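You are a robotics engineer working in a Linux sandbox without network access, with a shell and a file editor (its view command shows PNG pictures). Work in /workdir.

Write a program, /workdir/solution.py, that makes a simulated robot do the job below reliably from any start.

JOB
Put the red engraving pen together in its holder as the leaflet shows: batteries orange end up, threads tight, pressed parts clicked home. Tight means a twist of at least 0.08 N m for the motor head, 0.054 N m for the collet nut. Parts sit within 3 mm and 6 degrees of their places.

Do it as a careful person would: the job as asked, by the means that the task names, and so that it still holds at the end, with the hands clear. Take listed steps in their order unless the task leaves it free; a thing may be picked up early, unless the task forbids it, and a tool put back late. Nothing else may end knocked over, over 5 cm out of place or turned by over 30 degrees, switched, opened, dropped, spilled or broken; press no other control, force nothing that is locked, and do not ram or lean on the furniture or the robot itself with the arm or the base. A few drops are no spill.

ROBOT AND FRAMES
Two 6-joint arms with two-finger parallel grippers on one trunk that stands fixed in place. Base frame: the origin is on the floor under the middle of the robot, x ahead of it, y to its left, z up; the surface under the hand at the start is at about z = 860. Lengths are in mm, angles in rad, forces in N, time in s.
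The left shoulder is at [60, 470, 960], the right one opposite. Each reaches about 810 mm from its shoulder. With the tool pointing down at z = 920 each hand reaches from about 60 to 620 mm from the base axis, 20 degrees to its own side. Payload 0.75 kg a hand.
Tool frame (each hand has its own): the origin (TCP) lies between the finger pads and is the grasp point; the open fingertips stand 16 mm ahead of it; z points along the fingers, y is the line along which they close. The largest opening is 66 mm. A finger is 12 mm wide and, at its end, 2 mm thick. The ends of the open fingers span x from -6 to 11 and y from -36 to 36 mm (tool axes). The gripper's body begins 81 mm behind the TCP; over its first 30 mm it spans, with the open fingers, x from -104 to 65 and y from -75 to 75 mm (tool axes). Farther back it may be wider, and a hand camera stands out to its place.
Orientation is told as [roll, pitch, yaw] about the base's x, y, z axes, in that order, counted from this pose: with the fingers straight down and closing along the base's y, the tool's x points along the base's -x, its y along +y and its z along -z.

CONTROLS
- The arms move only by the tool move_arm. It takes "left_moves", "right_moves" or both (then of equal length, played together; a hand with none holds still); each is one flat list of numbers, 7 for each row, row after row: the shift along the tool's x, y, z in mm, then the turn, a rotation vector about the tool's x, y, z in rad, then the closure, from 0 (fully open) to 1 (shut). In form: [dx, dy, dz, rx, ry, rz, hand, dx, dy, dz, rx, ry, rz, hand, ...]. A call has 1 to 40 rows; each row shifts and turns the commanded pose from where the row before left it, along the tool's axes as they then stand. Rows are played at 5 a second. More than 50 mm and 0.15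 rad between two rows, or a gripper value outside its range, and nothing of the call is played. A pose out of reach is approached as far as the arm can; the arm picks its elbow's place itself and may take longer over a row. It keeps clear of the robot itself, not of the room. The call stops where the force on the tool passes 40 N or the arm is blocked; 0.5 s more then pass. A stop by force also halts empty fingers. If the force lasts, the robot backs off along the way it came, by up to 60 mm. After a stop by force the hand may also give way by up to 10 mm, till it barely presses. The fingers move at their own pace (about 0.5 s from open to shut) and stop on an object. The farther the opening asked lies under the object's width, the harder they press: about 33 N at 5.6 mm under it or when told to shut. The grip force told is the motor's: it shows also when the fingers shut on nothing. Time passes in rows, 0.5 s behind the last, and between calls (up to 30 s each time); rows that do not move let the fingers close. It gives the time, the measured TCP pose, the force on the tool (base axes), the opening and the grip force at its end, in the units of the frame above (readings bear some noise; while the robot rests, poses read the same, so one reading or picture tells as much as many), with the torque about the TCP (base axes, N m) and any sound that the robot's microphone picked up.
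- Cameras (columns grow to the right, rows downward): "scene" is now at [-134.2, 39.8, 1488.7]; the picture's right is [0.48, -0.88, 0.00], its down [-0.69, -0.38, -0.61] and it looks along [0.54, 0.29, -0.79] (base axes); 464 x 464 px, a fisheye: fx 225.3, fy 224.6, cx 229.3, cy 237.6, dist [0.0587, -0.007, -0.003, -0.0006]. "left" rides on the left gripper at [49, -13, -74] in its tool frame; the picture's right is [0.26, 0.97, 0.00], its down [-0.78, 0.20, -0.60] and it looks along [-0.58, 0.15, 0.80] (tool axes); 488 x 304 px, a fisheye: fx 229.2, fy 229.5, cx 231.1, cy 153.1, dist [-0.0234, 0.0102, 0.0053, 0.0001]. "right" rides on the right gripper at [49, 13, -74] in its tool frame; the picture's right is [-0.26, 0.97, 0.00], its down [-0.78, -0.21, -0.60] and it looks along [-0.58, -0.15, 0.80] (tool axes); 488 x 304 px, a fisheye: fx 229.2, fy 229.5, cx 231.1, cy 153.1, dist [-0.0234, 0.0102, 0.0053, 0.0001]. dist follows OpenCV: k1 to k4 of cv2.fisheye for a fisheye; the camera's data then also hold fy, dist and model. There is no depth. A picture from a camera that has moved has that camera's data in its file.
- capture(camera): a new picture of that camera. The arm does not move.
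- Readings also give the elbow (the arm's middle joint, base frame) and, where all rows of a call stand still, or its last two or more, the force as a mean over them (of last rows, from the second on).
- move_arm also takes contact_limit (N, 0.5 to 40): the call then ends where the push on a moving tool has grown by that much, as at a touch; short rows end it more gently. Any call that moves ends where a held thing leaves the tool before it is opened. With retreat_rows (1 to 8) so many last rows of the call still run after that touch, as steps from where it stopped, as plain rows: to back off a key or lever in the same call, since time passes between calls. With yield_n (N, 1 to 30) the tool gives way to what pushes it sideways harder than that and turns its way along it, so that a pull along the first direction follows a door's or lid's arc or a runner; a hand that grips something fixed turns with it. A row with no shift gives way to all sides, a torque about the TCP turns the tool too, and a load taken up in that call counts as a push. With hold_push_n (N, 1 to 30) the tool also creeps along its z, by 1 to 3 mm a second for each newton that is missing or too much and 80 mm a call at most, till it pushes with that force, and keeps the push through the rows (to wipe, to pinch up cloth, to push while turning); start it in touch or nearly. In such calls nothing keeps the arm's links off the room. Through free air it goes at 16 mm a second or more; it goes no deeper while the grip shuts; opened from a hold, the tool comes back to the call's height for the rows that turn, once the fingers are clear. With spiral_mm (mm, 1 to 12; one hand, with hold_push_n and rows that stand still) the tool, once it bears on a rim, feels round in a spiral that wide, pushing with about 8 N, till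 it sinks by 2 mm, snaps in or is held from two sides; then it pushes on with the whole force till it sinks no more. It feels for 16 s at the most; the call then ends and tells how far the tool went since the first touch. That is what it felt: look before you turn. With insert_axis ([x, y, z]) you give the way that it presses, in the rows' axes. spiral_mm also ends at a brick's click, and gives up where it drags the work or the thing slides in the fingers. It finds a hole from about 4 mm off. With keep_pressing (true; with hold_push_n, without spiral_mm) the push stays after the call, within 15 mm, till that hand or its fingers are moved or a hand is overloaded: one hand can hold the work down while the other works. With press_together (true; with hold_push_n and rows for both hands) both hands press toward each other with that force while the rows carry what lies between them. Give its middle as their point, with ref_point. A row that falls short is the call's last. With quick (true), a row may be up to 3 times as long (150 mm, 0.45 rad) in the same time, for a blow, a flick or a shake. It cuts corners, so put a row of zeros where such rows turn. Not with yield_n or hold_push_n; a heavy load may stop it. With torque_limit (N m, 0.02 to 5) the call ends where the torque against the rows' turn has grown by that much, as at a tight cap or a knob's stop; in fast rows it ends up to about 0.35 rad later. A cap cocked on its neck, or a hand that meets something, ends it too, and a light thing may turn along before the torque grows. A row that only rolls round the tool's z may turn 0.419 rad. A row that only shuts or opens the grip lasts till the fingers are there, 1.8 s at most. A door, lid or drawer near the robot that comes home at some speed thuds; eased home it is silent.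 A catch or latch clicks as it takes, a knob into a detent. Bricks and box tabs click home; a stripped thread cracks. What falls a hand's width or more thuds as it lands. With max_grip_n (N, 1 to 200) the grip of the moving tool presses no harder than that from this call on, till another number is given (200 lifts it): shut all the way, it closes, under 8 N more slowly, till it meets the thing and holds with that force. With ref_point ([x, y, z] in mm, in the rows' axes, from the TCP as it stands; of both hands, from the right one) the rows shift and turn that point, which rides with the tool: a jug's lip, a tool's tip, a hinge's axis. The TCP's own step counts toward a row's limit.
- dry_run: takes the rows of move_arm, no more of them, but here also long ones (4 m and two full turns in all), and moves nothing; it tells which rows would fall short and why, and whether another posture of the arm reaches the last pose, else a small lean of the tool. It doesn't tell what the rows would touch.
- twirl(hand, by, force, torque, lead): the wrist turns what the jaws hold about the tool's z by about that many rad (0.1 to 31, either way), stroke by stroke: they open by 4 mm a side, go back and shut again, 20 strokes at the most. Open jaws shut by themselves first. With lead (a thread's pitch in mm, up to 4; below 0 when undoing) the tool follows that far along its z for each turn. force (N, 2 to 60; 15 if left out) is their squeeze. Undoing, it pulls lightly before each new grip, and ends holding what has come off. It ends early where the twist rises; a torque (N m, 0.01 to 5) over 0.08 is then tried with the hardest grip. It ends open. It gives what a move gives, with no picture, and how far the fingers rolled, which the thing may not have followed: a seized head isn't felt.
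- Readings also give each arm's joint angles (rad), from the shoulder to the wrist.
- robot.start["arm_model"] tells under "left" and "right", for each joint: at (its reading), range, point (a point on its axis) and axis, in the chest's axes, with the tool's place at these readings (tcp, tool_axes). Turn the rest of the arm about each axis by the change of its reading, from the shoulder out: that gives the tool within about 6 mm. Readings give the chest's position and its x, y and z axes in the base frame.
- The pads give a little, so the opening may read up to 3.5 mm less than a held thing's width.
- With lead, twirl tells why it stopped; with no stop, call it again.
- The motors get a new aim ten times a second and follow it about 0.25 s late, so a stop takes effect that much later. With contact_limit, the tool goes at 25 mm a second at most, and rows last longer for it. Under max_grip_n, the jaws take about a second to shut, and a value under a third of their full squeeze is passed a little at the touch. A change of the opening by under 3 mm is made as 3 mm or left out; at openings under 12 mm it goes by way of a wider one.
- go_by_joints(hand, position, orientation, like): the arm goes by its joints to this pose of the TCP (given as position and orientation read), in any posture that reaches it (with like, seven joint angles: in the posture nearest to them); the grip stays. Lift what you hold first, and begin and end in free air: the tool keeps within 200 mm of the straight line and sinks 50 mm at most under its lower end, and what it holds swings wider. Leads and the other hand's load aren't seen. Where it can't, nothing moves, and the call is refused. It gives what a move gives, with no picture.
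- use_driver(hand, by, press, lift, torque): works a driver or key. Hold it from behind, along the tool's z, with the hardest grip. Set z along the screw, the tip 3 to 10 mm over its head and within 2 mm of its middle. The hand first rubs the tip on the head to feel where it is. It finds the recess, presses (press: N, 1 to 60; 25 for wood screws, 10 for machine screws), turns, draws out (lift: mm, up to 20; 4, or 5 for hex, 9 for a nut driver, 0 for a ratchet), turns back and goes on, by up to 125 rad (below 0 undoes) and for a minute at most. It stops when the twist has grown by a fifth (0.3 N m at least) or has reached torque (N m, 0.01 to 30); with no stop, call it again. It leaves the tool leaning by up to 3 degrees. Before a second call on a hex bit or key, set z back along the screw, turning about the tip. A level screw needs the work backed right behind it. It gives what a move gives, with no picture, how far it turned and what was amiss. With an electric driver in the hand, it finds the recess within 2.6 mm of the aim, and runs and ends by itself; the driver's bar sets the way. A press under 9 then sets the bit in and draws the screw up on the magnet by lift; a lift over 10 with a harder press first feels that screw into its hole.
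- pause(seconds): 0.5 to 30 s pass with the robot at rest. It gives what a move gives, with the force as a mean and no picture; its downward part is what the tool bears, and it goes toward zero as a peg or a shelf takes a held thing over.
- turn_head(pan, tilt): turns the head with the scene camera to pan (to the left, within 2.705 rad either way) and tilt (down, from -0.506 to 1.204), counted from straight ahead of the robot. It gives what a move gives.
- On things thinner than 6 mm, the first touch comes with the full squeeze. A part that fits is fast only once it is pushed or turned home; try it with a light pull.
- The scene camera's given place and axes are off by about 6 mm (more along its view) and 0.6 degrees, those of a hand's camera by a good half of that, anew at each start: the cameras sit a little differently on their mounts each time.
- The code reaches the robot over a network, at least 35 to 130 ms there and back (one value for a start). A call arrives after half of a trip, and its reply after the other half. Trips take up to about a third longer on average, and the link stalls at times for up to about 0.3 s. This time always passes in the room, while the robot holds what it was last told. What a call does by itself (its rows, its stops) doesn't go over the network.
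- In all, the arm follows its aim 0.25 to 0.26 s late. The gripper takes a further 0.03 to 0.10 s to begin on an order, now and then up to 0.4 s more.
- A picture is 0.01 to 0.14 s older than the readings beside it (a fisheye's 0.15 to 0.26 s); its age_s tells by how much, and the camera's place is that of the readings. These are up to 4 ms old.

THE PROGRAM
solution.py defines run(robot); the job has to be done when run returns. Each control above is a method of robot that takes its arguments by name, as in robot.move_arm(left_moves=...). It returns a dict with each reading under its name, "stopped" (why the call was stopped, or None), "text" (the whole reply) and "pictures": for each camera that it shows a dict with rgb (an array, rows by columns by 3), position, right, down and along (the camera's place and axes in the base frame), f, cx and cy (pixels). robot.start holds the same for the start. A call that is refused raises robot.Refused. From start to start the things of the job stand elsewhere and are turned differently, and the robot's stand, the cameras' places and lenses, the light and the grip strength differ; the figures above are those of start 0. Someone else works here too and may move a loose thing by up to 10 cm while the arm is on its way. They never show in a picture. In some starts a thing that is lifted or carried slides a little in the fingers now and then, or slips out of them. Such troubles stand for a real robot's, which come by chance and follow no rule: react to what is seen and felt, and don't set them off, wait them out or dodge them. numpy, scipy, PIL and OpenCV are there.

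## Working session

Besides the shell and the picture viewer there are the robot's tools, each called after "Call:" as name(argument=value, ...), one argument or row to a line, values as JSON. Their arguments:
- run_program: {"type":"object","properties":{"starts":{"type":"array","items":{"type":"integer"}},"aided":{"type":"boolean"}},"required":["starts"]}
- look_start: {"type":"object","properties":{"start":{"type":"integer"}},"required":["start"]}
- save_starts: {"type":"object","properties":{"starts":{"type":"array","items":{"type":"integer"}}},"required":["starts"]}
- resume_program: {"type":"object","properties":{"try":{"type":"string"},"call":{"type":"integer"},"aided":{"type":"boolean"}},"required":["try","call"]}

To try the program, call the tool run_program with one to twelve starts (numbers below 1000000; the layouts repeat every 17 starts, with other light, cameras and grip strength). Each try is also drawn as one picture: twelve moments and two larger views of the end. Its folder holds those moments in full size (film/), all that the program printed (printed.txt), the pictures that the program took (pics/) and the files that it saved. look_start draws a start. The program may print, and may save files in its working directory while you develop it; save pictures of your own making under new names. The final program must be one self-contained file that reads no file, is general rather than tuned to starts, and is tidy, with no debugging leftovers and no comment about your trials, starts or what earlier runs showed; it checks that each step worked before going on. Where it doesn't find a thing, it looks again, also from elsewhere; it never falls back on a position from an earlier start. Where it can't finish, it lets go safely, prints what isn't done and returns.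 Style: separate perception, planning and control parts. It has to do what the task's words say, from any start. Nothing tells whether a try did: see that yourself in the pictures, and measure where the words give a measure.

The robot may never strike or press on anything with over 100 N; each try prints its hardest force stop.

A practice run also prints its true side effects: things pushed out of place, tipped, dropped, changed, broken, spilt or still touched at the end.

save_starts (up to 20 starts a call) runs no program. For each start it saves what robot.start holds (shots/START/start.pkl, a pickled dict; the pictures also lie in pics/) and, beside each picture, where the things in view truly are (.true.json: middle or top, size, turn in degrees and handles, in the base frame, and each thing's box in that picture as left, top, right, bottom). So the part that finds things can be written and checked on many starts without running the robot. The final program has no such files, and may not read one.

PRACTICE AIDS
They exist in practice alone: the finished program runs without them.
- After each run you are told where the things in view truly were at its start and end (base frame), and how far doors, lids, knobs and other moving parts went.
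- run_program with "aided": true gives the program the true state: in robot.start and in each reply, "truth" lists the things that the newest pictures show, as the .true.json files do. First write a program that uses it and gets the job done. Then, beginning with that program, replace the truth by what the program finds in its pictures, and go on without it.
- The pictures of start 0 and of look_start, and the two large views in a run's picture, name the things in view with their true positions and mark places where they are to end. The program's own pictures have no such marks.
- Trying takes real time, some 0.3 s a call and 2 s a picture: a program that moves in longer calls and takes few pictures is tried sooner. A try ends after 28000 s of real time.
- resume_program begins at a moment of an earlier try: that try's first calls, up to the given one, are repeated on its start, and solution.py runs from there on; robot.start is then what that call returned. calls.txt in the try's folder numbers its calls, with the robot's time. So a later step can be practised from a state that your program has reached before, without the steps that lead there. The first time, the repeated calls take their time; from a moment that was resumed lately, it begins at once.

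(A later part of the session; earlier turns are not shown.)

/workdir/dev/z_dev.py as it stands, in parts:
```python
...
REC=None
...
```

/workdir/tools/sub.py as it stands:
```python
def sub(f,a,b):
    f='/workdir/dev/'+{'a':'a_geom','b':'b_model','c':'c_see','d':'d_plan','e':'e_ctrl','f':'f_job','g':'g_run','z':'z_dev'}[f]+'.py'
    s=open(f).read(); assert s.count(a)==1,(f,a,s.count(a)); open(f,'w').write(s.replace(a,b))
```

```bash
cd /workdir && PYTHONPATH=tools python - <<'E'
from sub import sub
sub('z',"for t in REC.truth or []}\n        return '%d F","for t in REC.truth or [] if 'yaw' in t}\n        return '%d F")
E
grep -n "def tr" -A2 dev/z_dev.py; ./mk dev; cat dev/d_plan.py
```

```text
112:def tr(*names):
113-    if REC.truth: print('   TRUE',*['%s %s y%d t%d z%s;'%(t['name'][:9],t['centre'][:2],t['yaw'],t['tilt'],t['foot_top_z']) for t in REC.truth or [] if any(n in t['name'] for n in names)])
# ======================================================================================================
# Planning
# ======================================================================================================

GRIP_POINT = np.array([3., 0., 13.])
FULL_WIDTH, FULL_SQUEEZE = 66., 200.


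class Step(NamedTuple):
    """One step of the leaflet.  The heights are those of the part's foot over the foot of its base."""
    part: str
    base: str
    fastening: str
    top: float          # height at which the part passes over everything
    mouths: list        # heights at which it must be true within the play
    rest: float         # height at which it comes to rest or is let go
    seat: float         # height at which it ends
    play: float
    grip: float         # where it is held, over its foot
    opening: float
    width: float        # what the fingers read when they hold it
    squeeze: float = FULL_SQUEEZE
    reach: float = 0.   # how far the fingers reach past its axis


STEPS = [Step('barrel', 'holder', 'slide', 42, [42], 12, 12, .35, 55, 44, 20.6),
         Step('first battery', 'barrel', 'drop', 96, [96], 69, 4, .5, 36, 26, 9.1, 15),
         Step('second battery', 'barrel', 'drop', 96, [96], 69, 48, .5, 36, 26, 9.1, 15),
         Step('motor head', 'barrel', 'thread', 96, [96], 91.4, 86.4, .4, 32, 34, 17.5),
         Step('sleeve', 'motor head', 'slide', 66, [43], 16, 16, .4, 16, 40, 22, 3.5, 3.5),
         Step('nose ring', 'motor head', 'snap', 66, [66], 45.6, 44, .35, 6.2, 40, 24.1),
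         Step('burr', 'motor head', 'snap', 66, [66], 55.6, 54.7, .3, 27, 20, 1.),
         Step('collet nut', 'motor head', 'thread', 93.6, [93.6, 66], 55.6, 53.3, .4, 8, 28, 12.5),
         Step('cap', 'motor head', 'snap', 93.6, [93.6], 54.2, 52.7, .6, 28, 38, 18.5, FULL_SQUEEZE, 1)]


def hand_at(point, R):
    """The tool pose with these axes that has the point between its fingertips."""
    return pose(point - R @ GRIP_POINT, R)


def hand_around(point, R, reach=2.5):
    """The same with the fingers reaching farther past an upright axis, so that they cannot roll off."""
    return hand_at(point + reach * unit(R[:, 2] * [1, 1, 0]), R)


class Planner:
    """Finds postures and paths that are in reach and keep clear of the things and of the other arm."""
    LINK_RADIUS = 42.
    TRAVEL_MARGIN = 16.
    CLUTTER = 40.

    def __init__(self, bodies, obstacles):
        self.bodies, self.obstacles = bodies, obstacles

    @staticmethod
    def link_points(arm, q):
        shoulder, _, elbow, wrist = arm.calibration.joints(q)[:4]
        return np.vstack([np.linspace(shoulder, elbow, 8)[3:], np.linspace(elbow, wrist, 11)[1:]])

    def skin(self, arm, q, width):
        """Points over the arm and its load, the room that each needs, and how many lie on fingers and load."""
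        T = arm.calibration.true(q)
        fine = [arm.gripper.fingers_skin(width)] + [apply(b.place, b.skin) for b in self.bodies if b.carrier is arm]
        fine, frame, links = apply(T, np.vstack(fine)), apply(T, arm.gripper.frame_skin), self.link_points(arm, q)
        room = np.repeat([0, 4, self.LINK_RADIUS], [len(fine), len(frame), len(links)])
        return np.vstack([fine, frame, links]), room, len(fine)

    def gap_to_things(self, arm, q, width, touching=()):
        """The least gap from the arm at q to the things.  Its fingers and load may meet those in `touching`."""
        points, room, fine = self.skin(arm, q, width)
        gaps = [(points[:, 2] - room).min() - TABLE_Z]
        for body in self.bodies + self.obstacles:
            if body.carrier not in (arm, arm.partner):
                first = fine * (body in touching)
                gaps.append((body.distance(points[first:]) - room[first:]).min())
        return min(gaps)

    def gap_to_partner(self, arm, q, width, postures=()):
        """The least gap from the arm at q to the other arm, as that stands and in these postures."""
        (points, room, _), partner, gaps = self.skin(arm, q, width), arm.partner, []
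        for posture in [partner.q, *postures]:
            T = partner.calibration.true(posture)
            solids = partner.gripper.solids(T, partner.width)
            solids += [(shape, T @ b.place) for b in self.bodies if b.carrier is partner for shape in b.shapes]
            links = norm(points[:, None] - self.link_points(partner, posture)).min(1) - self.LINK_RADIUS - 5
            gaps += [links] + [shape.distance(apply(inverse(frame), points)) - 12 for shape, frame in solids]
        return (np.min(gaps, 0) - room).min()

    def clearance(self, arm, q):
        return min(self.gap_to_things(arm, q, arm.width), self.gap_to_partner(arm, q, arm.width))

    @staticmethod
    def posture(arm, T, near=np.zeros(6), slack=20.):
        """Motor angles for a pose that leave the arm some reach to spare, or None."""
        q = arm.calibration.motors(T, near)
        return None if q is None or arm.linkage.slack(arm.linkage.forward(q)) < slack else q

    @staticmethod
    def strain(arm, q):
        """How awkward a posture is for fine moves: stretched out, or with the wrist straight or twisted."""
        slack = arm.linkage.slack(arm.linkage.forward(q))
        return 12 / slack + 4 * max(0, .45 - abs(q[4])) + .25 * q[3] ** 2 + max(0, abs(q[5]) - 2.6) * 3

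    def fine_postures(self, arm, poses):
        """Motor angles for poses that follow each other, all fit for fine moves, or None."""
        found = [np.zeros(6)]
        for T in poses:
            q = self.posture(arm, T, found[-1], 12)
            if q is None or abs(q[4]) < .3 or (len(found) > 1 and np.abs(q - found[-1]).max() > 1):
                return None
            found.append(q)
        return found[1:]

    def shaft(self, arm, T, height):
        """The cost of working straight up and down over a pose, and the postures at both ends, or None."""
        postures = self.fine_postures(arm, [T, shifted(T, UP * height)])
        return postures and (max(self.strain(arm, q) for q in postures), postures)

    def leg_is_clear(self, arm, start, end, margin):
        reach = np.abs(end - start) @ [600, 550, 450, 180, 230, 110] + 1e-6
        done = 0.
        while done < 1:
            gap = self.clearance(arm, start + (end - start) * done)
            if gap < margin:
                return False
            done += max(gap - margin, 10) / reach
        return True

    def detours(self, arm, q):
        """Postures above this one and drawn back from it."""
        T = arm.calibration.true(q)
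        back = unit((arm.linkage.shoulder - T[:3, 3]) * [1, 1, 0])
        shifts = [UP * rise + away for rise in (0, 40, 90, 160, 240)
                  for away in (0, 70 * back, 160 * back, np.array([-110, 0, 0]))]
        found = [self.posture(arm, shifted(T, shift), q) for shift in shifts[1:]]
        return [via for via in found if via is not None and self.clearance(arm, via) > self.TRAVEL_MARGIN]

    def route(self, arm, goal):
        """Postures to go through on the way to the goal, the goal last."""
        start, checked = arm.q, {}
        leaving, arriving = (min(self.TRAVEL_MARGIN, self.clearance(arm, q) - 2) for q in (start, goal))
        if arriving < -3:
            raise Trouble(f'the {arm.side} arm has no room where it is to go')
        if self.leg_is_clear(arm, start, goal, max(min(leaving, arriving), 8)):
            return [goal]

        def clear(a, b):
            if (id(a), id(b)) not in checked:
                margin = min(leaving if a is start else self.TRAVEL_MARGIN, arriving if b is goal else self.TRAVEL_MARGIN)
                checked[id(a), id(b)] = self.leg_is_clear(arm, a, b, margin)
            return checked[id(a), id(b)]

        first, last = self.detours(arm, start), self.detours(arm, goal)
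        paths = [[start, via, goal] for via in first + last] + [[start, a, b, goal] for a in first for b in last]
        paths.sort(key=lambda path: norm(np.diff(path, axis=0) * [1, 1, .8, .3, .4, .2]).sum() + .1 * len(path))
        for path in paths:
            if clear(*path[:2]) and clear(*path[-2:]) and clear(*path[1:3]):
                return path[1:]
        raise Trouble(f'the {arm.side} arm has no clear way')

    @staticmethod
    def cheapest(options, gap_of, wanted, least, complaint, kind=Trouble):
        """Of (cost, choice) pairs the best, where a gap that falls short of the wanted one costs too."""
        best, lowest = None, np.inf
        for cost, choice in sorted(options, key=lambda option: option[0]):
            if cost >= lowest:
                break
            gap = gap_of(choice)
            cost += 2 * max(0, 1 - (gap - least) / (wanted - least)) ** 2
            if gap >= least and cost < lowest:
                best, lowest = choice, cost
        if best is None:
            raise kind(complaint)
        return best

    def viewpoint(self, arm, target, turn, tilt, distance, postures=(), unlike=()):
        """A posture from which the hand's camera sees the target, as nearly as asked as there is room.

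        `turn` counts in degrees from the arm's own direction; `postures` are those that the other arm will
        take, and `unlike` are pictures that the view has to differ from.
        """
        options, toward, partner = [], heading(target - arm.linkage.shoulder), arm.partner
        for aside, lean, away in itertools.product(range(-80, 81, 10), range(5, 66, 10), (135, 165, 190, 220, 260, 300)):
            R = leaning(toward + aside * DEG, lean * DEG)
            q = self.posture(arm, pose(target - R @ (arm.mount[:3, 3] + arm.mount[:3, 2] * away), R))
            if q is not None and all(unit(target - other.eye) @ R @ arm.mount[:3, 2] < np.cos(20 * DEG) for other in unlike):
                cost = abs(aside - turn) / 50 + abs(lean - tilt) / 60 + 2 * abs(np.log(away / distance))
                options.append((cost + .2 * self.strain(arm, q), q))

        def gap_of(q):
            T = arm.calibration.true(q)
            sight = np.linspace(target, apply(T, arm.mount[:3, 3]), 20)[2:]
            if min(body.distance(sight).min() for body in self.obstacles) < 12 or T[2, 3] < TABLE_Z + self.CLUTTER + 20:
                return -1
            gap = self.gap_to_things(arm, q, FULL_WIDTH)
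            return min(gap, self.gap_to_partner(arm, q, FULL_WIDTH, postures)) if postures and gap > 12 else gap

        return self.cheapest(options, gap_of, 25, 12, f'the {arm.side} hand has nowhere to look from')

    def grips(self, arm, part, held):
        """The ways to take the part with the tool at `held` in its frame, or in a frame that it looks the same in.

        Gives for each the cost, that frame in the part's own, and the postures.
        """
        for frame in part.symmetries():
            T = part.pose @ frame @ held
            shaft = abs(T[2, 1]) < .3 and T[2, 2] < -.3 and self.shaft(arm, T, 50)
            if shaft:
                aside = (1 - T[:2, 2] @ unit(T[:2, 3] - arm.linkage.shoulder[:2]) / norm(T[:2, 2])) * norm(T[:2, 2])
                yield shaft[0] + 3 * abs(T[2, 1]) + .4 * aside, frame, shaft[1]

    def seats(self, arm, base, part, step, held):
        """The ways to bring the part that is held so to its base: the cost, its turn there and the postures of each."""
        for turn in part.turns:
            T = base.pose @ pose(UP * step.rest, rot_z(turn)) @ held
            aside = abs(wrap(heading(T[:3, 2]) - heading(T[:3, 3] - arm.linkage.shoulder)))
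            shaft = aside < 1.7 and self.shaft(arm, T, step.top - step.rest + 25)
            if shaft:
                yield shaft[0] + aside ** 2, turn, shaft[1]

    def grasp(self, arms, part, step, base, shunned):
        """The best arm for the part, the frame in which it is to be taken, and the tool's pose in that frame.

        With a base, the grip must also serve to put the part on it.  Grips like the shunned ones cost more.
        """
        options = []
        for arm, flip, tilt in itertools.product(arms, (0, np.pi), range(25, 96 if base else 156, 10)):
            held = hand_around(UP * step.grip, leaning(0, tilt * DEG) @ rot_z(flip), step.reach)
            seats = sorted(self.seats(arm, base, part, step, held), key=lambda seat: seat[0]) if base else [(0, 0, [])]
            for (cost, _, placing), (more, frame, picking) in itertools.product(seats[:1], self.grips(arm, part, held)):
                cost += more + abs(min(tilt, 180 - tilt) - 45) / 40 + flip / 3
                cost += sum(np.exp(-norm(rotvec((part.pose @ frame @ held)[:3, :3] @ R.T)) ** 2 / .3)
                            for who, R in shunned if who is arm)
                options.append((cost, (arm, frame, held, picking, placing)))

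        def gap_of(choice):
            arm, *_, picking, placing = choice
            return min([self.gap_to_things(arm, q, step.opening, [part]) for q in picking]
                       + [self.gap_to_things(arm, q, step.opening, self.bodies) for q in placing])

        return self.cheapest(options, gap_of, 8, -.5, f'no hand can take the {part.name} where it is')[:3]

    def seating(self, arm, part, step, base):
        """The best turn of the held part on its base, and the arm's postures at the foot and the top of its way."""
        options = [(cost, choice) for cost, *choice in self.seats(arm, base, part, step, inverse(part.place))]
        return self.cheapest(options, lambda choice: self.gap_to_things(arm, choice[1][0], arm.width, self.bodies),
                             8, -.5, f'the {part.name} is held so that it cannot be put on', BadGrip)

    def resting_place(self, arm, part, board):
        """Where on the board the held part is best put down, so that it can be taken well from there."""
        held, options = inverse(part.place), []
        spin = pose(R=rot_z(-heading(held[:3, 2])))
        for spot, (height, attitudes) in itertools.product(level_grid((0, 0, BOARD_TOP), 70, 160, 20), part.stances(True)):
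            for attitude in attitudes:
                T = shifted(attitude, apply(board.pose, spot)) @ spin
                shaft = (T @ held)[2, 2] < -.3 and self.shaft(arm, T @ held, 50)
                if shaft:
                    facing = max(-T[:2, 2] @ unit(T[:2, 3] - a.linkage.shoulder[:2]) for a in (arm, arm.partner))
                    options.append((shaft[0] - max(2 * facing, 2.5 * T[2, 2]) + norm(spot[:2]) / 200, (T, shaft[1])))

        def gap_of(choice):
            T, postures = choice
            around = min(b.distance(apply(T, part.skin) + 12 * UP).min() for b in self.bodies if b is not part)
            return min([around - 10] + [self.gap_to_things(arm, q, arm.width + 16, [board]) for q in postures])

        return self.cheapest(options, gap_of, 15, 1, f'there is nowhere to put the {part.name} down')[0]

    def strokes(self, arms, part, step):
        """The best arm to turn the part with, and its tool's axes at the beginning of a stroke and the sweep."""
        point, options = part.point(step.grip), []
        for arm, tilt, sweep, middle in itertools.product(arms, (35, 45, 55, 65), (100, 75), range(-60, 61, 10)):
            azimuths = heading(point - arm.linkage.shoulder) + (middle + np.linspace(.5, -.5, 9) * sweep) * DEG
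            poses = [hand_around(point, leaning(azimuth, tilt * DEG)) for azimuth in azimuths]
            postures = self.fine_postures(arm, [shifted(poses[0], UP * 60)] + poses + [shifted(poses[-1], UP * 60)])
            if postures:
                cost = np.mean([self.strain(arm, q) for q in postures]) + abs(tilt - 45) / 40 + (100 - sweep) / 20
                options.append((cost, (arm, poses[0][:3, :3], sweep * DEG, postures)))

        def gap_of(choice):
            return min(self.gap_to_things(choice[0], q, step.opening, self.bodies) for q in choice[-1])

        return self.cheapest(options, gap_of, 20, 4, f'no hand can turn the {part.name}')[:3]

    def parking(self, arm):
        """A posture that leaves the work to the other arm."""
        options = []
        for waist, radius, height in itertools.product((15, 30, 45, 60, 75), (230, 300), (1080, 1140, 1200)):
            azimuth = arm.linkage.mirror * waist * DEG
            point = arm.linkage.shoulder * [1, 1, 0] + rot_z(azimuth) @ [radius, 0, height]
            q = self.posture(arm, pose(point, leaning(azimuth, 15 * DEG)))
            if q is not None:
                options.append((abs(waist - 45) / 60 + (height - 1080) / 200 + (radius - 230) / 300, q))
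        return self.cheapest(options, lambda q: self.gap_to_things(arm, q, FULL_WIDTH), 45, 15,
                             f'the {arm.side} arm has nowhere to wait')
```

```bash
cd /workdir && cat dev/f_job.py
```

```text
# ======================================================================================================
# The job
# ======================================================================================================

class Workplace:
    """What is known of the things on the table, and the moves and pictures that keep it up to date.

    `bodies` are the things whose places are known.  Of these, `missed` ones did not show where they should
    and may have been moved; `faint` ones were missed before, but were there all the same.
    """
    SEEN, LOCKED = .22, .33

    def __init__(self, robot):
        self.rig = Rig(robot)
        self.arms = self.rig.arms
        self.board = Body('board', BOARD)
        self.holder = Body('holder', HOLDER, pose(HOLDER_AT), self.board)
        self.leaflet, self.backdrop = Body('leaflet', LEAFLET), Body('things behind the board', BACKDROP)
        self.things = {'holder': self.holder, **{name: Part(name) for name in Part.KINDS}}
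        self.bodies, self.missed, self.faint = [self.board, self.holder], set(), set()
        for name in Part.KINDS:
            part = self.things[name]
            if part.home:
                part.place, part.carrier = pose(part.home), self.board
                self.bodies.append(part)
        self.eyes = Eyes(self.bodies, [self.leaflet])
        self.finder, self.planner = Finder(self.eyes, self.board), Planner(self.bodies, [self.leaflet, self.backdrop])

    def move(self, arm, goal):
        for q in self.planner.route(arm, goal):
            arm.swing_to(q)

    def park(self, arm):
        goal = self.planner.parking(arm)
        if np.abs(goal - arm.q).max() > .1:
            self.move(arm, goal)

    def travel(self, arm, goal, later=()):
        """Takes the arm to a posture.  The other arm makes way for that, and for the later postures."""
        if min(self.planner.gap_to_partner(arm, q, FULL_WIDTH) for q in (goal, *later)) < 20:
            self.park(arm.partner)
        try:
            route = self.planner.route(arm, goal)
        except Trouble:
            self.park(arm.partner)
            route = self.planner.route(arm, goal)
        for q in route:
            arm.swing_to(q)

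    def find_furniture(self, data):
        """Finds the board and the leaflet with the head's camera, which looks about until both show well."""
        searches = {self.board: lambda picture: find_board(picture, self.board, self.holder) / .3,
                    self.leaflet: lambda picture: find_leaflet(picture, self.leaflet) / .27}
        best = {body: (0., body.place) for body in searches}
        for gaze in (None, (0, .9), (-.5, .8), (.5, .8), (0, .6), (-.25, 1.1)):
            if gaze:
                self.rig.call('turn_head', pan=gaze[0], tilt=gaze[1])
                data = self.rig.call('capture', camera='scene')['pictures']['scene']
            picture = Picture(data, camera_pose(data), np.eye(4), spread(.01, .001))
            for body, search in searches.items():
                if best[body][0] < 1:
                    best[body] = max(best[body], (search(picture), body.place), key=lambda found: found[0])
                body.place = best[body][1]
            if min(score for score, _ in best.values()) >= 1:
                break
        if best[self.board][0] < .6:
            raise Trouble('the parts board is not to be seen')
        self.backdrop.place = pose(self.board.place[:3, 3])

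    def glance(self, arm, target, turn, tilt, distance, unlike=()):
        """Looks at the target from about there.  Returns a list with the picture if its place is known."""
        try:
            self.travel(arm, self.planner.viewpoint(arm, target, turn, tilt, distance, unlike=unlike))
        except Trouble:
            return []
        picture = arm.picture()
        if arm.mount is arm.given_mount:
            mount, found = locate_camera_on_hand(picture)
            if found < .7:
                return []
            arm.mount = picture.mount = mount
        prior, known = picture.base, np.trace(picture.doubt[:3, :3]) < 4 ** 2
        score, cov = self.eyes.aim_camera(picture)
        for widen in (.5, 1.5):
            if score < .5 and not known:
                score, cov = self.eyes.aim_camera(picture, widen)
        if score > self.LOCKED:
            arm.learn(cov)
        elif known:
            self.eyes.move_camera(picture, prior)
        else:
            return []
        self.finder.balance(picture)
        self.note_absences(picture)
        return [picture]

    def calibrate(self, arm):
        """Learns how the arm's readings are off from three views of the board."""
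        pictures = []
        for view in ((0, 15, 260), (-35, 35, 220), (35, 25, 220), (0, 35, 300), (-20, 5, 220), (20, 45, 190)):
            pictures += self.glance(arm, self.holder.point(20), *view)
            if len(pictures) == 3:
                return pictures
        raise Trouble(f'the {arm.side} hand\'s camera cannot make out the board')

    def survey(self):
        """Finds everything, and calibrates both arms on the way."""
        self.find_furniture(self.rig.robot.start['pictures']['scene'])
        pictures = []
        for arm in self.arms:
            self.park(arm.partner)
            pictures += self.calibrate(arm)
            for view in ((0, 5, 240), (-35, 30, 210)):
                pictures += self.glance(arm, apply(self.board.pose, (0, -160, 15)), *view)
            Eyes(self.bodies + [self.leaflet]).refine(pictures, self.leaflet, spread((8, 8, .01), (.01, .01, 2)))
        for name, part in self.things.items():
            if part not in self.bodies:
                with contextlib.suppress(Lost):
                    self.search(part, pictures)

    def close_views(self, target):
        """Two pictures of the target, from close by and from different sides."""
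        (near, far), pictures = sorted(self.arms, key=lambda arm: norm(target - arm.linkage.shoulder)), []
        for arm, turn in ((near, -40), (near, 40), (far, 0), (near, 0)):
            if len(pictures) < 2:
                pictures += self.glance(arm, target, turn, 15, 165, pictures)
        return pictures

    def search(self, part, pictures=()):
        """Finds a part that may be anywhere on or about the board, and makes sure of it from close by."""
        spots, pictures, finds = level_grid(self.board.point(0), 180, 280, 2.5), list(pictures), [(.1, None)]
        for attempt, (x, y) in enumerate(((0, 0), (0, -170), (0, 170), (120, 0), (-100, 0))):
            self.forget(part)
            target = apply(self.board.pose, (x, y, 15))
            for arm in self.arms if attempt or not pictures else ():
                pictures += self.glance(arm, target, 0, 5, 260) + self.glance(arm, target, -35 * arm.linkage.mirror, 25, 220)
            if self.finder.find(pictures, part, spots) > .1:
                spots = spots[norm((spots - part.middle)[:, :2]) > 15]
                self.bodies.append(part)
                finds.append((self.inspect(part), part.place))
                if finds[-1][0] > .35 * part.plainness:
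                    break
        self.forget(part)
        place = max(finds, key=lambda find: find[0])[1]
        if place is None:
            raise Lost(f'the {part.name} is not to be found')
        part.place = place
        self.bodies.append(part)

    def inspect(self, part):
        """Finds a part's pose from close by.  Returns how well it shows."""
        pictures = self.close_views(part.middle)
        merit = self.finder.find(pictures, part, level_grid(part.middle, 12, 12, 1.5))
        if part.clear and merit > .1:
            for arm in self.arms:
                lengthwise = wrap(2 * (heading(part.pose[:3, 2]) - heading(part.middle - arm.linkage.shoulder))) / 2
                pictures += self.glance(arm, part.middle, lengthwise / DEG, 20, 150, pictures)
            self.finder.orient(pictures, part)
        return merit

    def forget(self, part):
        """Takes a part out of the scene, since its place is not known."""
        if part in self.bodies:
            self.bodies.remove(part)
        self.missed.discard(part)

    def note_absences(self, picture):
        """Notes the loose things that the picture should show well, but doesn't."""
        for thing in self.bodies[1:] if self.eyes.score([picture]) > self.LOCKED else [self.holder]:
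            if thing.carrier in (None, self.board) and thing not in self.faint and norm(thing.point(0) - picture.eye) < 300:
                if self.eyes.outline(picture, [thing]).trust.sum() > 15 and self.eyes.score([picture], [thing]) < .15 * thing.plainness:
                    self.missed.add(thing)

    def take_stock(self):
        """Looks again for the things that were missed, and finds those that have been moved."""
        for thing in [body for body in self.bodies if body in self.missed]:
            pictures = self.close_views(thing.point(10))
            if self.eyes.score(pictures, [thing]) > self.SEEN * thing.plainness:
                self.faint.add(thing)
            elif thing is self.holder:
                self.finder.find_holder(pictures, thing)
            else:
                with contextlib.suppress(Lost):
                    self.search(thing)
        self.missed.clear()

    def doubt(self, body):
        """The covariance of a body's pose between two looks, and the pose about which it holds."""
        if body is self.holder:
            return spread((.6, .6, .03), (.03, .03, .8)), body.place
        if body.carrier in self.arms:
            return spread_about(inverse(body.place) @ pose(GRIP_POINT), (.7, .3, .7), (.7, 3, .7)), body.place
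        if body.carrier is self.holder:
            square = np.round(heading(body.place[:, 0]) / (np.pi / 2)) * np.pi / 2
            return spread_about(pose(UP * 15), (.15, .15, .1), (.8, .8, 2.5)), pose(UP * STEPS[0].seat, rot_z(square))
        if isinstance(body.carrier, Part):
            return spread((.2, .2, 2), (.5, .5, .1)), body.place
        return spread_about(pose(UP * body.length / 2, body.pose[:3, :3].T), (1, 1, .3), (.7, .7, 3)), body.place

    def look(self, arms, part, base=None, widely=True, wrenched=False):
        """Fits the part, and what bears the base, to new pictures from these hands.  Returns how well the part shows.

        `widely` lets it search farther for a part that shows badly; `wrenched` tells that the holder may have turned.
        """
        self.rig.call('pause', seconds=.5)
        pictures = [arm.picture() for arm in arms]
        loose = {picture: (picture.doubt, picture.base) for picture in pictures}
        for picture in pictures:
            self.eyes.aim_camera(picture)
        if part.carrier in self.arms and len(arms) > 1:
            self.eyes.follow_slide(pictures, part)
        bearers = [body for body in (self.holder, self.things['barrel']) if base and base.rides_on(body)]
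        loose.update({body: self.doubt(body) for body in bearers + [part]})
        if wrenched:
            loose[self.holder] = spread((1.2, 1.2, .03), (.03, .03, 5)), self.holder.place
        for body in bearers + [part]:
            self.eyes.search(pictures, body, loose[body][0])
        covs = self.eyes.fit(pictures, loose)
        score = self.eyes.score(pictures, [part])
        if widely and score < .35:
            place = part.place
            self.eyes.refine(pictures, part, loose[part][0] * 16)
            if self.eyes.score(pictures, [part]) < score + .08:
                part.place = place
        for picture in pictures if self.eyes.score(pictures) > self.SEEN else ():
            picture.arm.learn(covs[picture])
        for picture in pictures:
            self.note_absences(picture)
        return self.eyes.score(pictures, [part])
```

```bash
cd /workdir && cat dev/e_ctrl.py
```

```text
# ======================================================================================================
# Control
# ======================================================================================================

class Rig:
    """The robot: makes the calls, keeps both arms' readings up to date and collects what is heard."""

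    def __init__(self, robot):
        self.robot, self.heard = robot, ''
        self.arms = left, right = [Arm(self, side, robot.start) for side in ('left', 'right')]
        left.partner, right.partner = right, left

    def call(self, name, **arguments):
        try:
            reply = getattr(self.robot, name)(**arguments)
        except self.robot.Refused as refusal:
            raise Trouble(f'{name} was refused: {refusal}') from None
        self.heard += reply.get('heard') or ''
        for arm in self.arms if 'left_position' in reply else ():
            arm.note(reply)
        return reply


class Arm:
    """One arm.  `pose` is the true pose of its tool, `aim` the pose that its motors were last told.

    The joints are soft and stick, so the aim has to lead the wanted pose by what weight, friction and
    push take away.  `bias` is a further lead that is learned from the misses where the arm works.
    """
    STIFFNESS = np.array([290., 290., 295., 110., 110., 110.]) * 1e3
    SAG = np.array([.0117, .007, .014])
    FRICTION = np.array([.003, .0085, .0075, .004, .0035, .004])

    def __init__(self, rig, side, start):
        model = start['arm_model'][side]
        self.rig, self.side, self.partner, self.latest = rig, side, None, None
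        self.linkage = Linkage(side, np.add(model['point'][1], np.round(start['chest position'])))
        self.calibration = Calibration(self.linkage)
        self.note(start)
        self.mount = self.given_mount = inverse(self.read) @ camera_pose(start['pictures'][side])
        self.gripper = Gripper(self.mount)
        self.aim, self.bias, self.closure = self.read, np.zeros(6), 0.

    def note(self, reply):
        self.q = self.linkage.from_reading(reply[f'{self.side}_joint angles'])
        R = Rotation.from_euler('xyz', reply[f'{self.side}_orientation']).as_matrix() @ FINGERS_DOWN
        self.read = pose(reply[f'{self.side}_position'], R)
        self.pose = self.calibration.true(self.q, self.read)
        self.width = reply[f'{self.side}_grip_width']

    def picture(self):
        data = self.rig.call('capture', camera=self.side)['pictures'][self.side]
        self.latest = Picture(data, self.pose, self.mount, self.calibration.doubt(self.q), self,
                              self.gripper.solids(self.partner.pose, self.partner.width))
        return self.latest

    def learn(self, cov):
        """Takes the fitted pose of the latest picture into the calibration."""
        correction = twist_between(self.calibration.true(self.q, self.read), self.latest.base)
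        self.calibration.learn(self.q, correction, cov)
        self.pose = self.calibration.true(self.q, self.read)

    def motors(self, T, near=None):
        q = self.calibration.motors(nudged(T, self.bias), self.q if near is None else near)
        if q is None:
            raise Trouble(f'a pose is out of the {self.side} arm\'s reach')
        return q

    def leading(self, q, way=np.zeros(6), push=0.):
        """The aim that holds the motors at q while they are about to move that way.

        With `push`, the fingertips also press straight down with that force.
        """
        loads, J = self.calibration.loads(q), self.linkage.jacobian(q)
        friction = self.FRICTION * np.r_[1, abs(loads[1, 0]), 1, 1, 1, 1] * np.tanh(8 * unit(way))
        rise = (lever(self.linkage.forward(q)[:3, :3] @ GRIP_POINT) @ J)[2]
        return self.linkage.forward(q - loads @ self.SAG + friction - push * rise / self.STIFFNESS)

    def miss(self, T, point=GRIP_POINT):
        """How far the tool's own point lies from where the pose would have it."""
        return apply(T, point) - apply(self.pose, point)

    def outward(self):
        return unit((self.pose[:3, 3] - self.linkage.shoulder) * [1, 1, 0])

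    def swing_to(self, q, splits=3):
        """Goes by the joints to these motor angles, in shorter legs where the robot refuses a long one."""
        told = q - self.calibration.loads(q) @ self.SAG
        aim = self.linkage.forward(told)
        try:
            reply = self.rig.call('go_by_joints', hand=self.side, position=aim[:3, 3].tolist(),
                                  orientation=Rotation.from_matrix(aim[:3, :3] @ FINGERS_DOWN).as_euler('xyz').tolist(),
                                  like=self.linkage.to_reading(told).tolist())
        except Trouble:
            if not splits:
                raise
            self.swing_to((self.q + q) / 2, splits - 1)
            self.swing_to(q, splits - 1)
        else:
            self.aim, self.bias = aim, np.zeros(6)
            self.check(reply)

    def play(self, aims, still=0, **options):
        """Sends the motors through these aims, one a row unless they lie far apart."""
        rows = []
        for aim in aims:
            twist = twist_between(self.aim, aim)
            parts = int(max(norm(twist[:3]) / 45, norm(twist[3:]) / .14)) + 1
            for _ in range(parts):
                rows += [*twist.reshape(2, 3).dot(self.aim[:3, :3]).ravel() / parts, self.closure]
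                self.aim = nudged(self.aim, twist / parts)
        rows += [0, 0, 0, 0, 0, 0, self.closure] * still
        for first in range(0, len(rows), 7 * 40):
            moves = {f'{self.side}_moves': [float(x) for x in rows[first:first + 7 * 40]]}
            self.check(self.rig.call('move_arm', **moves, **options))

    def check(self, reply):
        if reply['stopped'] or 'out of reach' in reply['text']:
            self.aim, self.bias = self.leading(self.q), np.zeros(6)
            raise Trouble(f'the {self.side} arm stopped short: {reply["stopped"] or "out of reach"}')

    def follow(self, poses, still=0):
        """Moves the tool through these poses, one a row."""
        path = [self.motors(self.pose)]
        for T in poses:
            path.append(self.motors(T, path[-1]))
        ways = np.diff(path, axis=0)
        self.play([self.leading(q, way) for q, way in zip(path, [ways[0], *ways])], still)

    def glide(self, T, pace=6.):
        """Moves the tool straight to a pose."""
        twist = twist_between(self.pose, T)
        rows = int(max(norm(twist[:3]) / pace, norm(twist[3:]) / .06)) + 1
        self.follow([nudged(self.pose, twist * (i + 1) / rows) for i in range(rows)])

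    def rise(self, height):
        """Lifts the tool straight up, slowly at first."""
        self.follow([shifted(self.pose, UP * h) for h in height * np.linspace(0, 1, int(height ** .5 * 1.6))[1:] ** 1.5])

    def orbit(self, T, centre, start, end):
        """Swings the tool about an upright axis, between two angles that count from the pose.  Returns the miss."""
        angles = np.linspace(start, end, int(abs(end - start) / (7 * DEG)) + 2)[1:]
        poses = [nudged(T, np.r_[0, 0, 0, 0, 0, angle], centre) for angle in angles]
        self.follow(poses, 1)
        return self.miss(poses[-1])

    def align(self, T, point, within, room):
        """Brings the tool's own point down to the pose's, keeping within `room` of its upright.

        The joints stick and jump in small moves, so each try takes a run-up, always from the same side.
        """
        aside = np.cross(UP, self.outward()) * room
        for attempt in range(8):
            miss, turn = self.miss(T, point), twist_between(self.pose, T)[3:]
            ease = 1 + attempt / 8
            if norm(miss[:2]) < within * ease and -2.5 < miss[2] < 1.5 and norm(turn) < .8 * DEG * ease:
                return
            if attempt:
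                self.bias += lever(-T[:3, :3] @ point) @ np.r_[miss, turn] * max(.35, .8 / attempt ** .5)
            self.follow([shifted(T, aside * a + UP * h) for a, h in
                         ((.5, 9), (1, 15), (.5, 12), (0, 9), (0, 6), (0, 3), (0, 0))], 1)

    def sink(self, T, point=GRIP_POINT, pace=3., force=3.):
        """Lowers the tool's own point to the pose's, till it is there or bears on something.  Returns the height left."""
        start, top = self.aim, -self.miss(T, point)[2]
        lowest, push = np.inf, 0.
        while True:
            miss, outward = self.miss(T, point), self.outward()
            left = -miss[2]
            lowest, push = (left, 0.) if left < lowest - .7 else (lowest, push + 3)
            if left < .7 or push > force:
                return left
            down = np.clip(left, 1.5, pace)
            if not push:
                start = shifted(start, outward * np.clip(miss @ outward * .5, -.15 * down, .15 * down))
            bearing = twist_between(self.leading(self.q), self.leading(self.q, push=push))
            aim = nudged(shifted(start, UP * (lowest - top - down)), bearing)
            self.play([nudged(self.aim, twist_between(self.aim, aim) / 2), aim])

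    def press(self, T, push):
        """Holds the tool toward a pose while it presses down."""
        q = self.motors(T)
        aim = self.leading(q, self.motors(shifted(T, -UP)) - q, push)
        self.play([nudged(self.aim, twist_between(self.aim, aim) / 2), aim], 2)

    def relax(self):
        """Takes all push out of the joints without moving them."""
        self.play([self.leading(self.motors(self.pose))])

    def set_width(self, width, squeeze=FULL_SQUEEZE):
        """Opens or shuts the fingers, and waits until they are there."""
        closure = 1 - width / FULL_WIDTH
        for _ in range(4 * (closure != self.closure)):
            self.closure, before = closure, self.width
            self.play([], 1, max_grip_n=squeeze)
            if squeeze > 8 or abs(self.width - before) < 1:
                break
```

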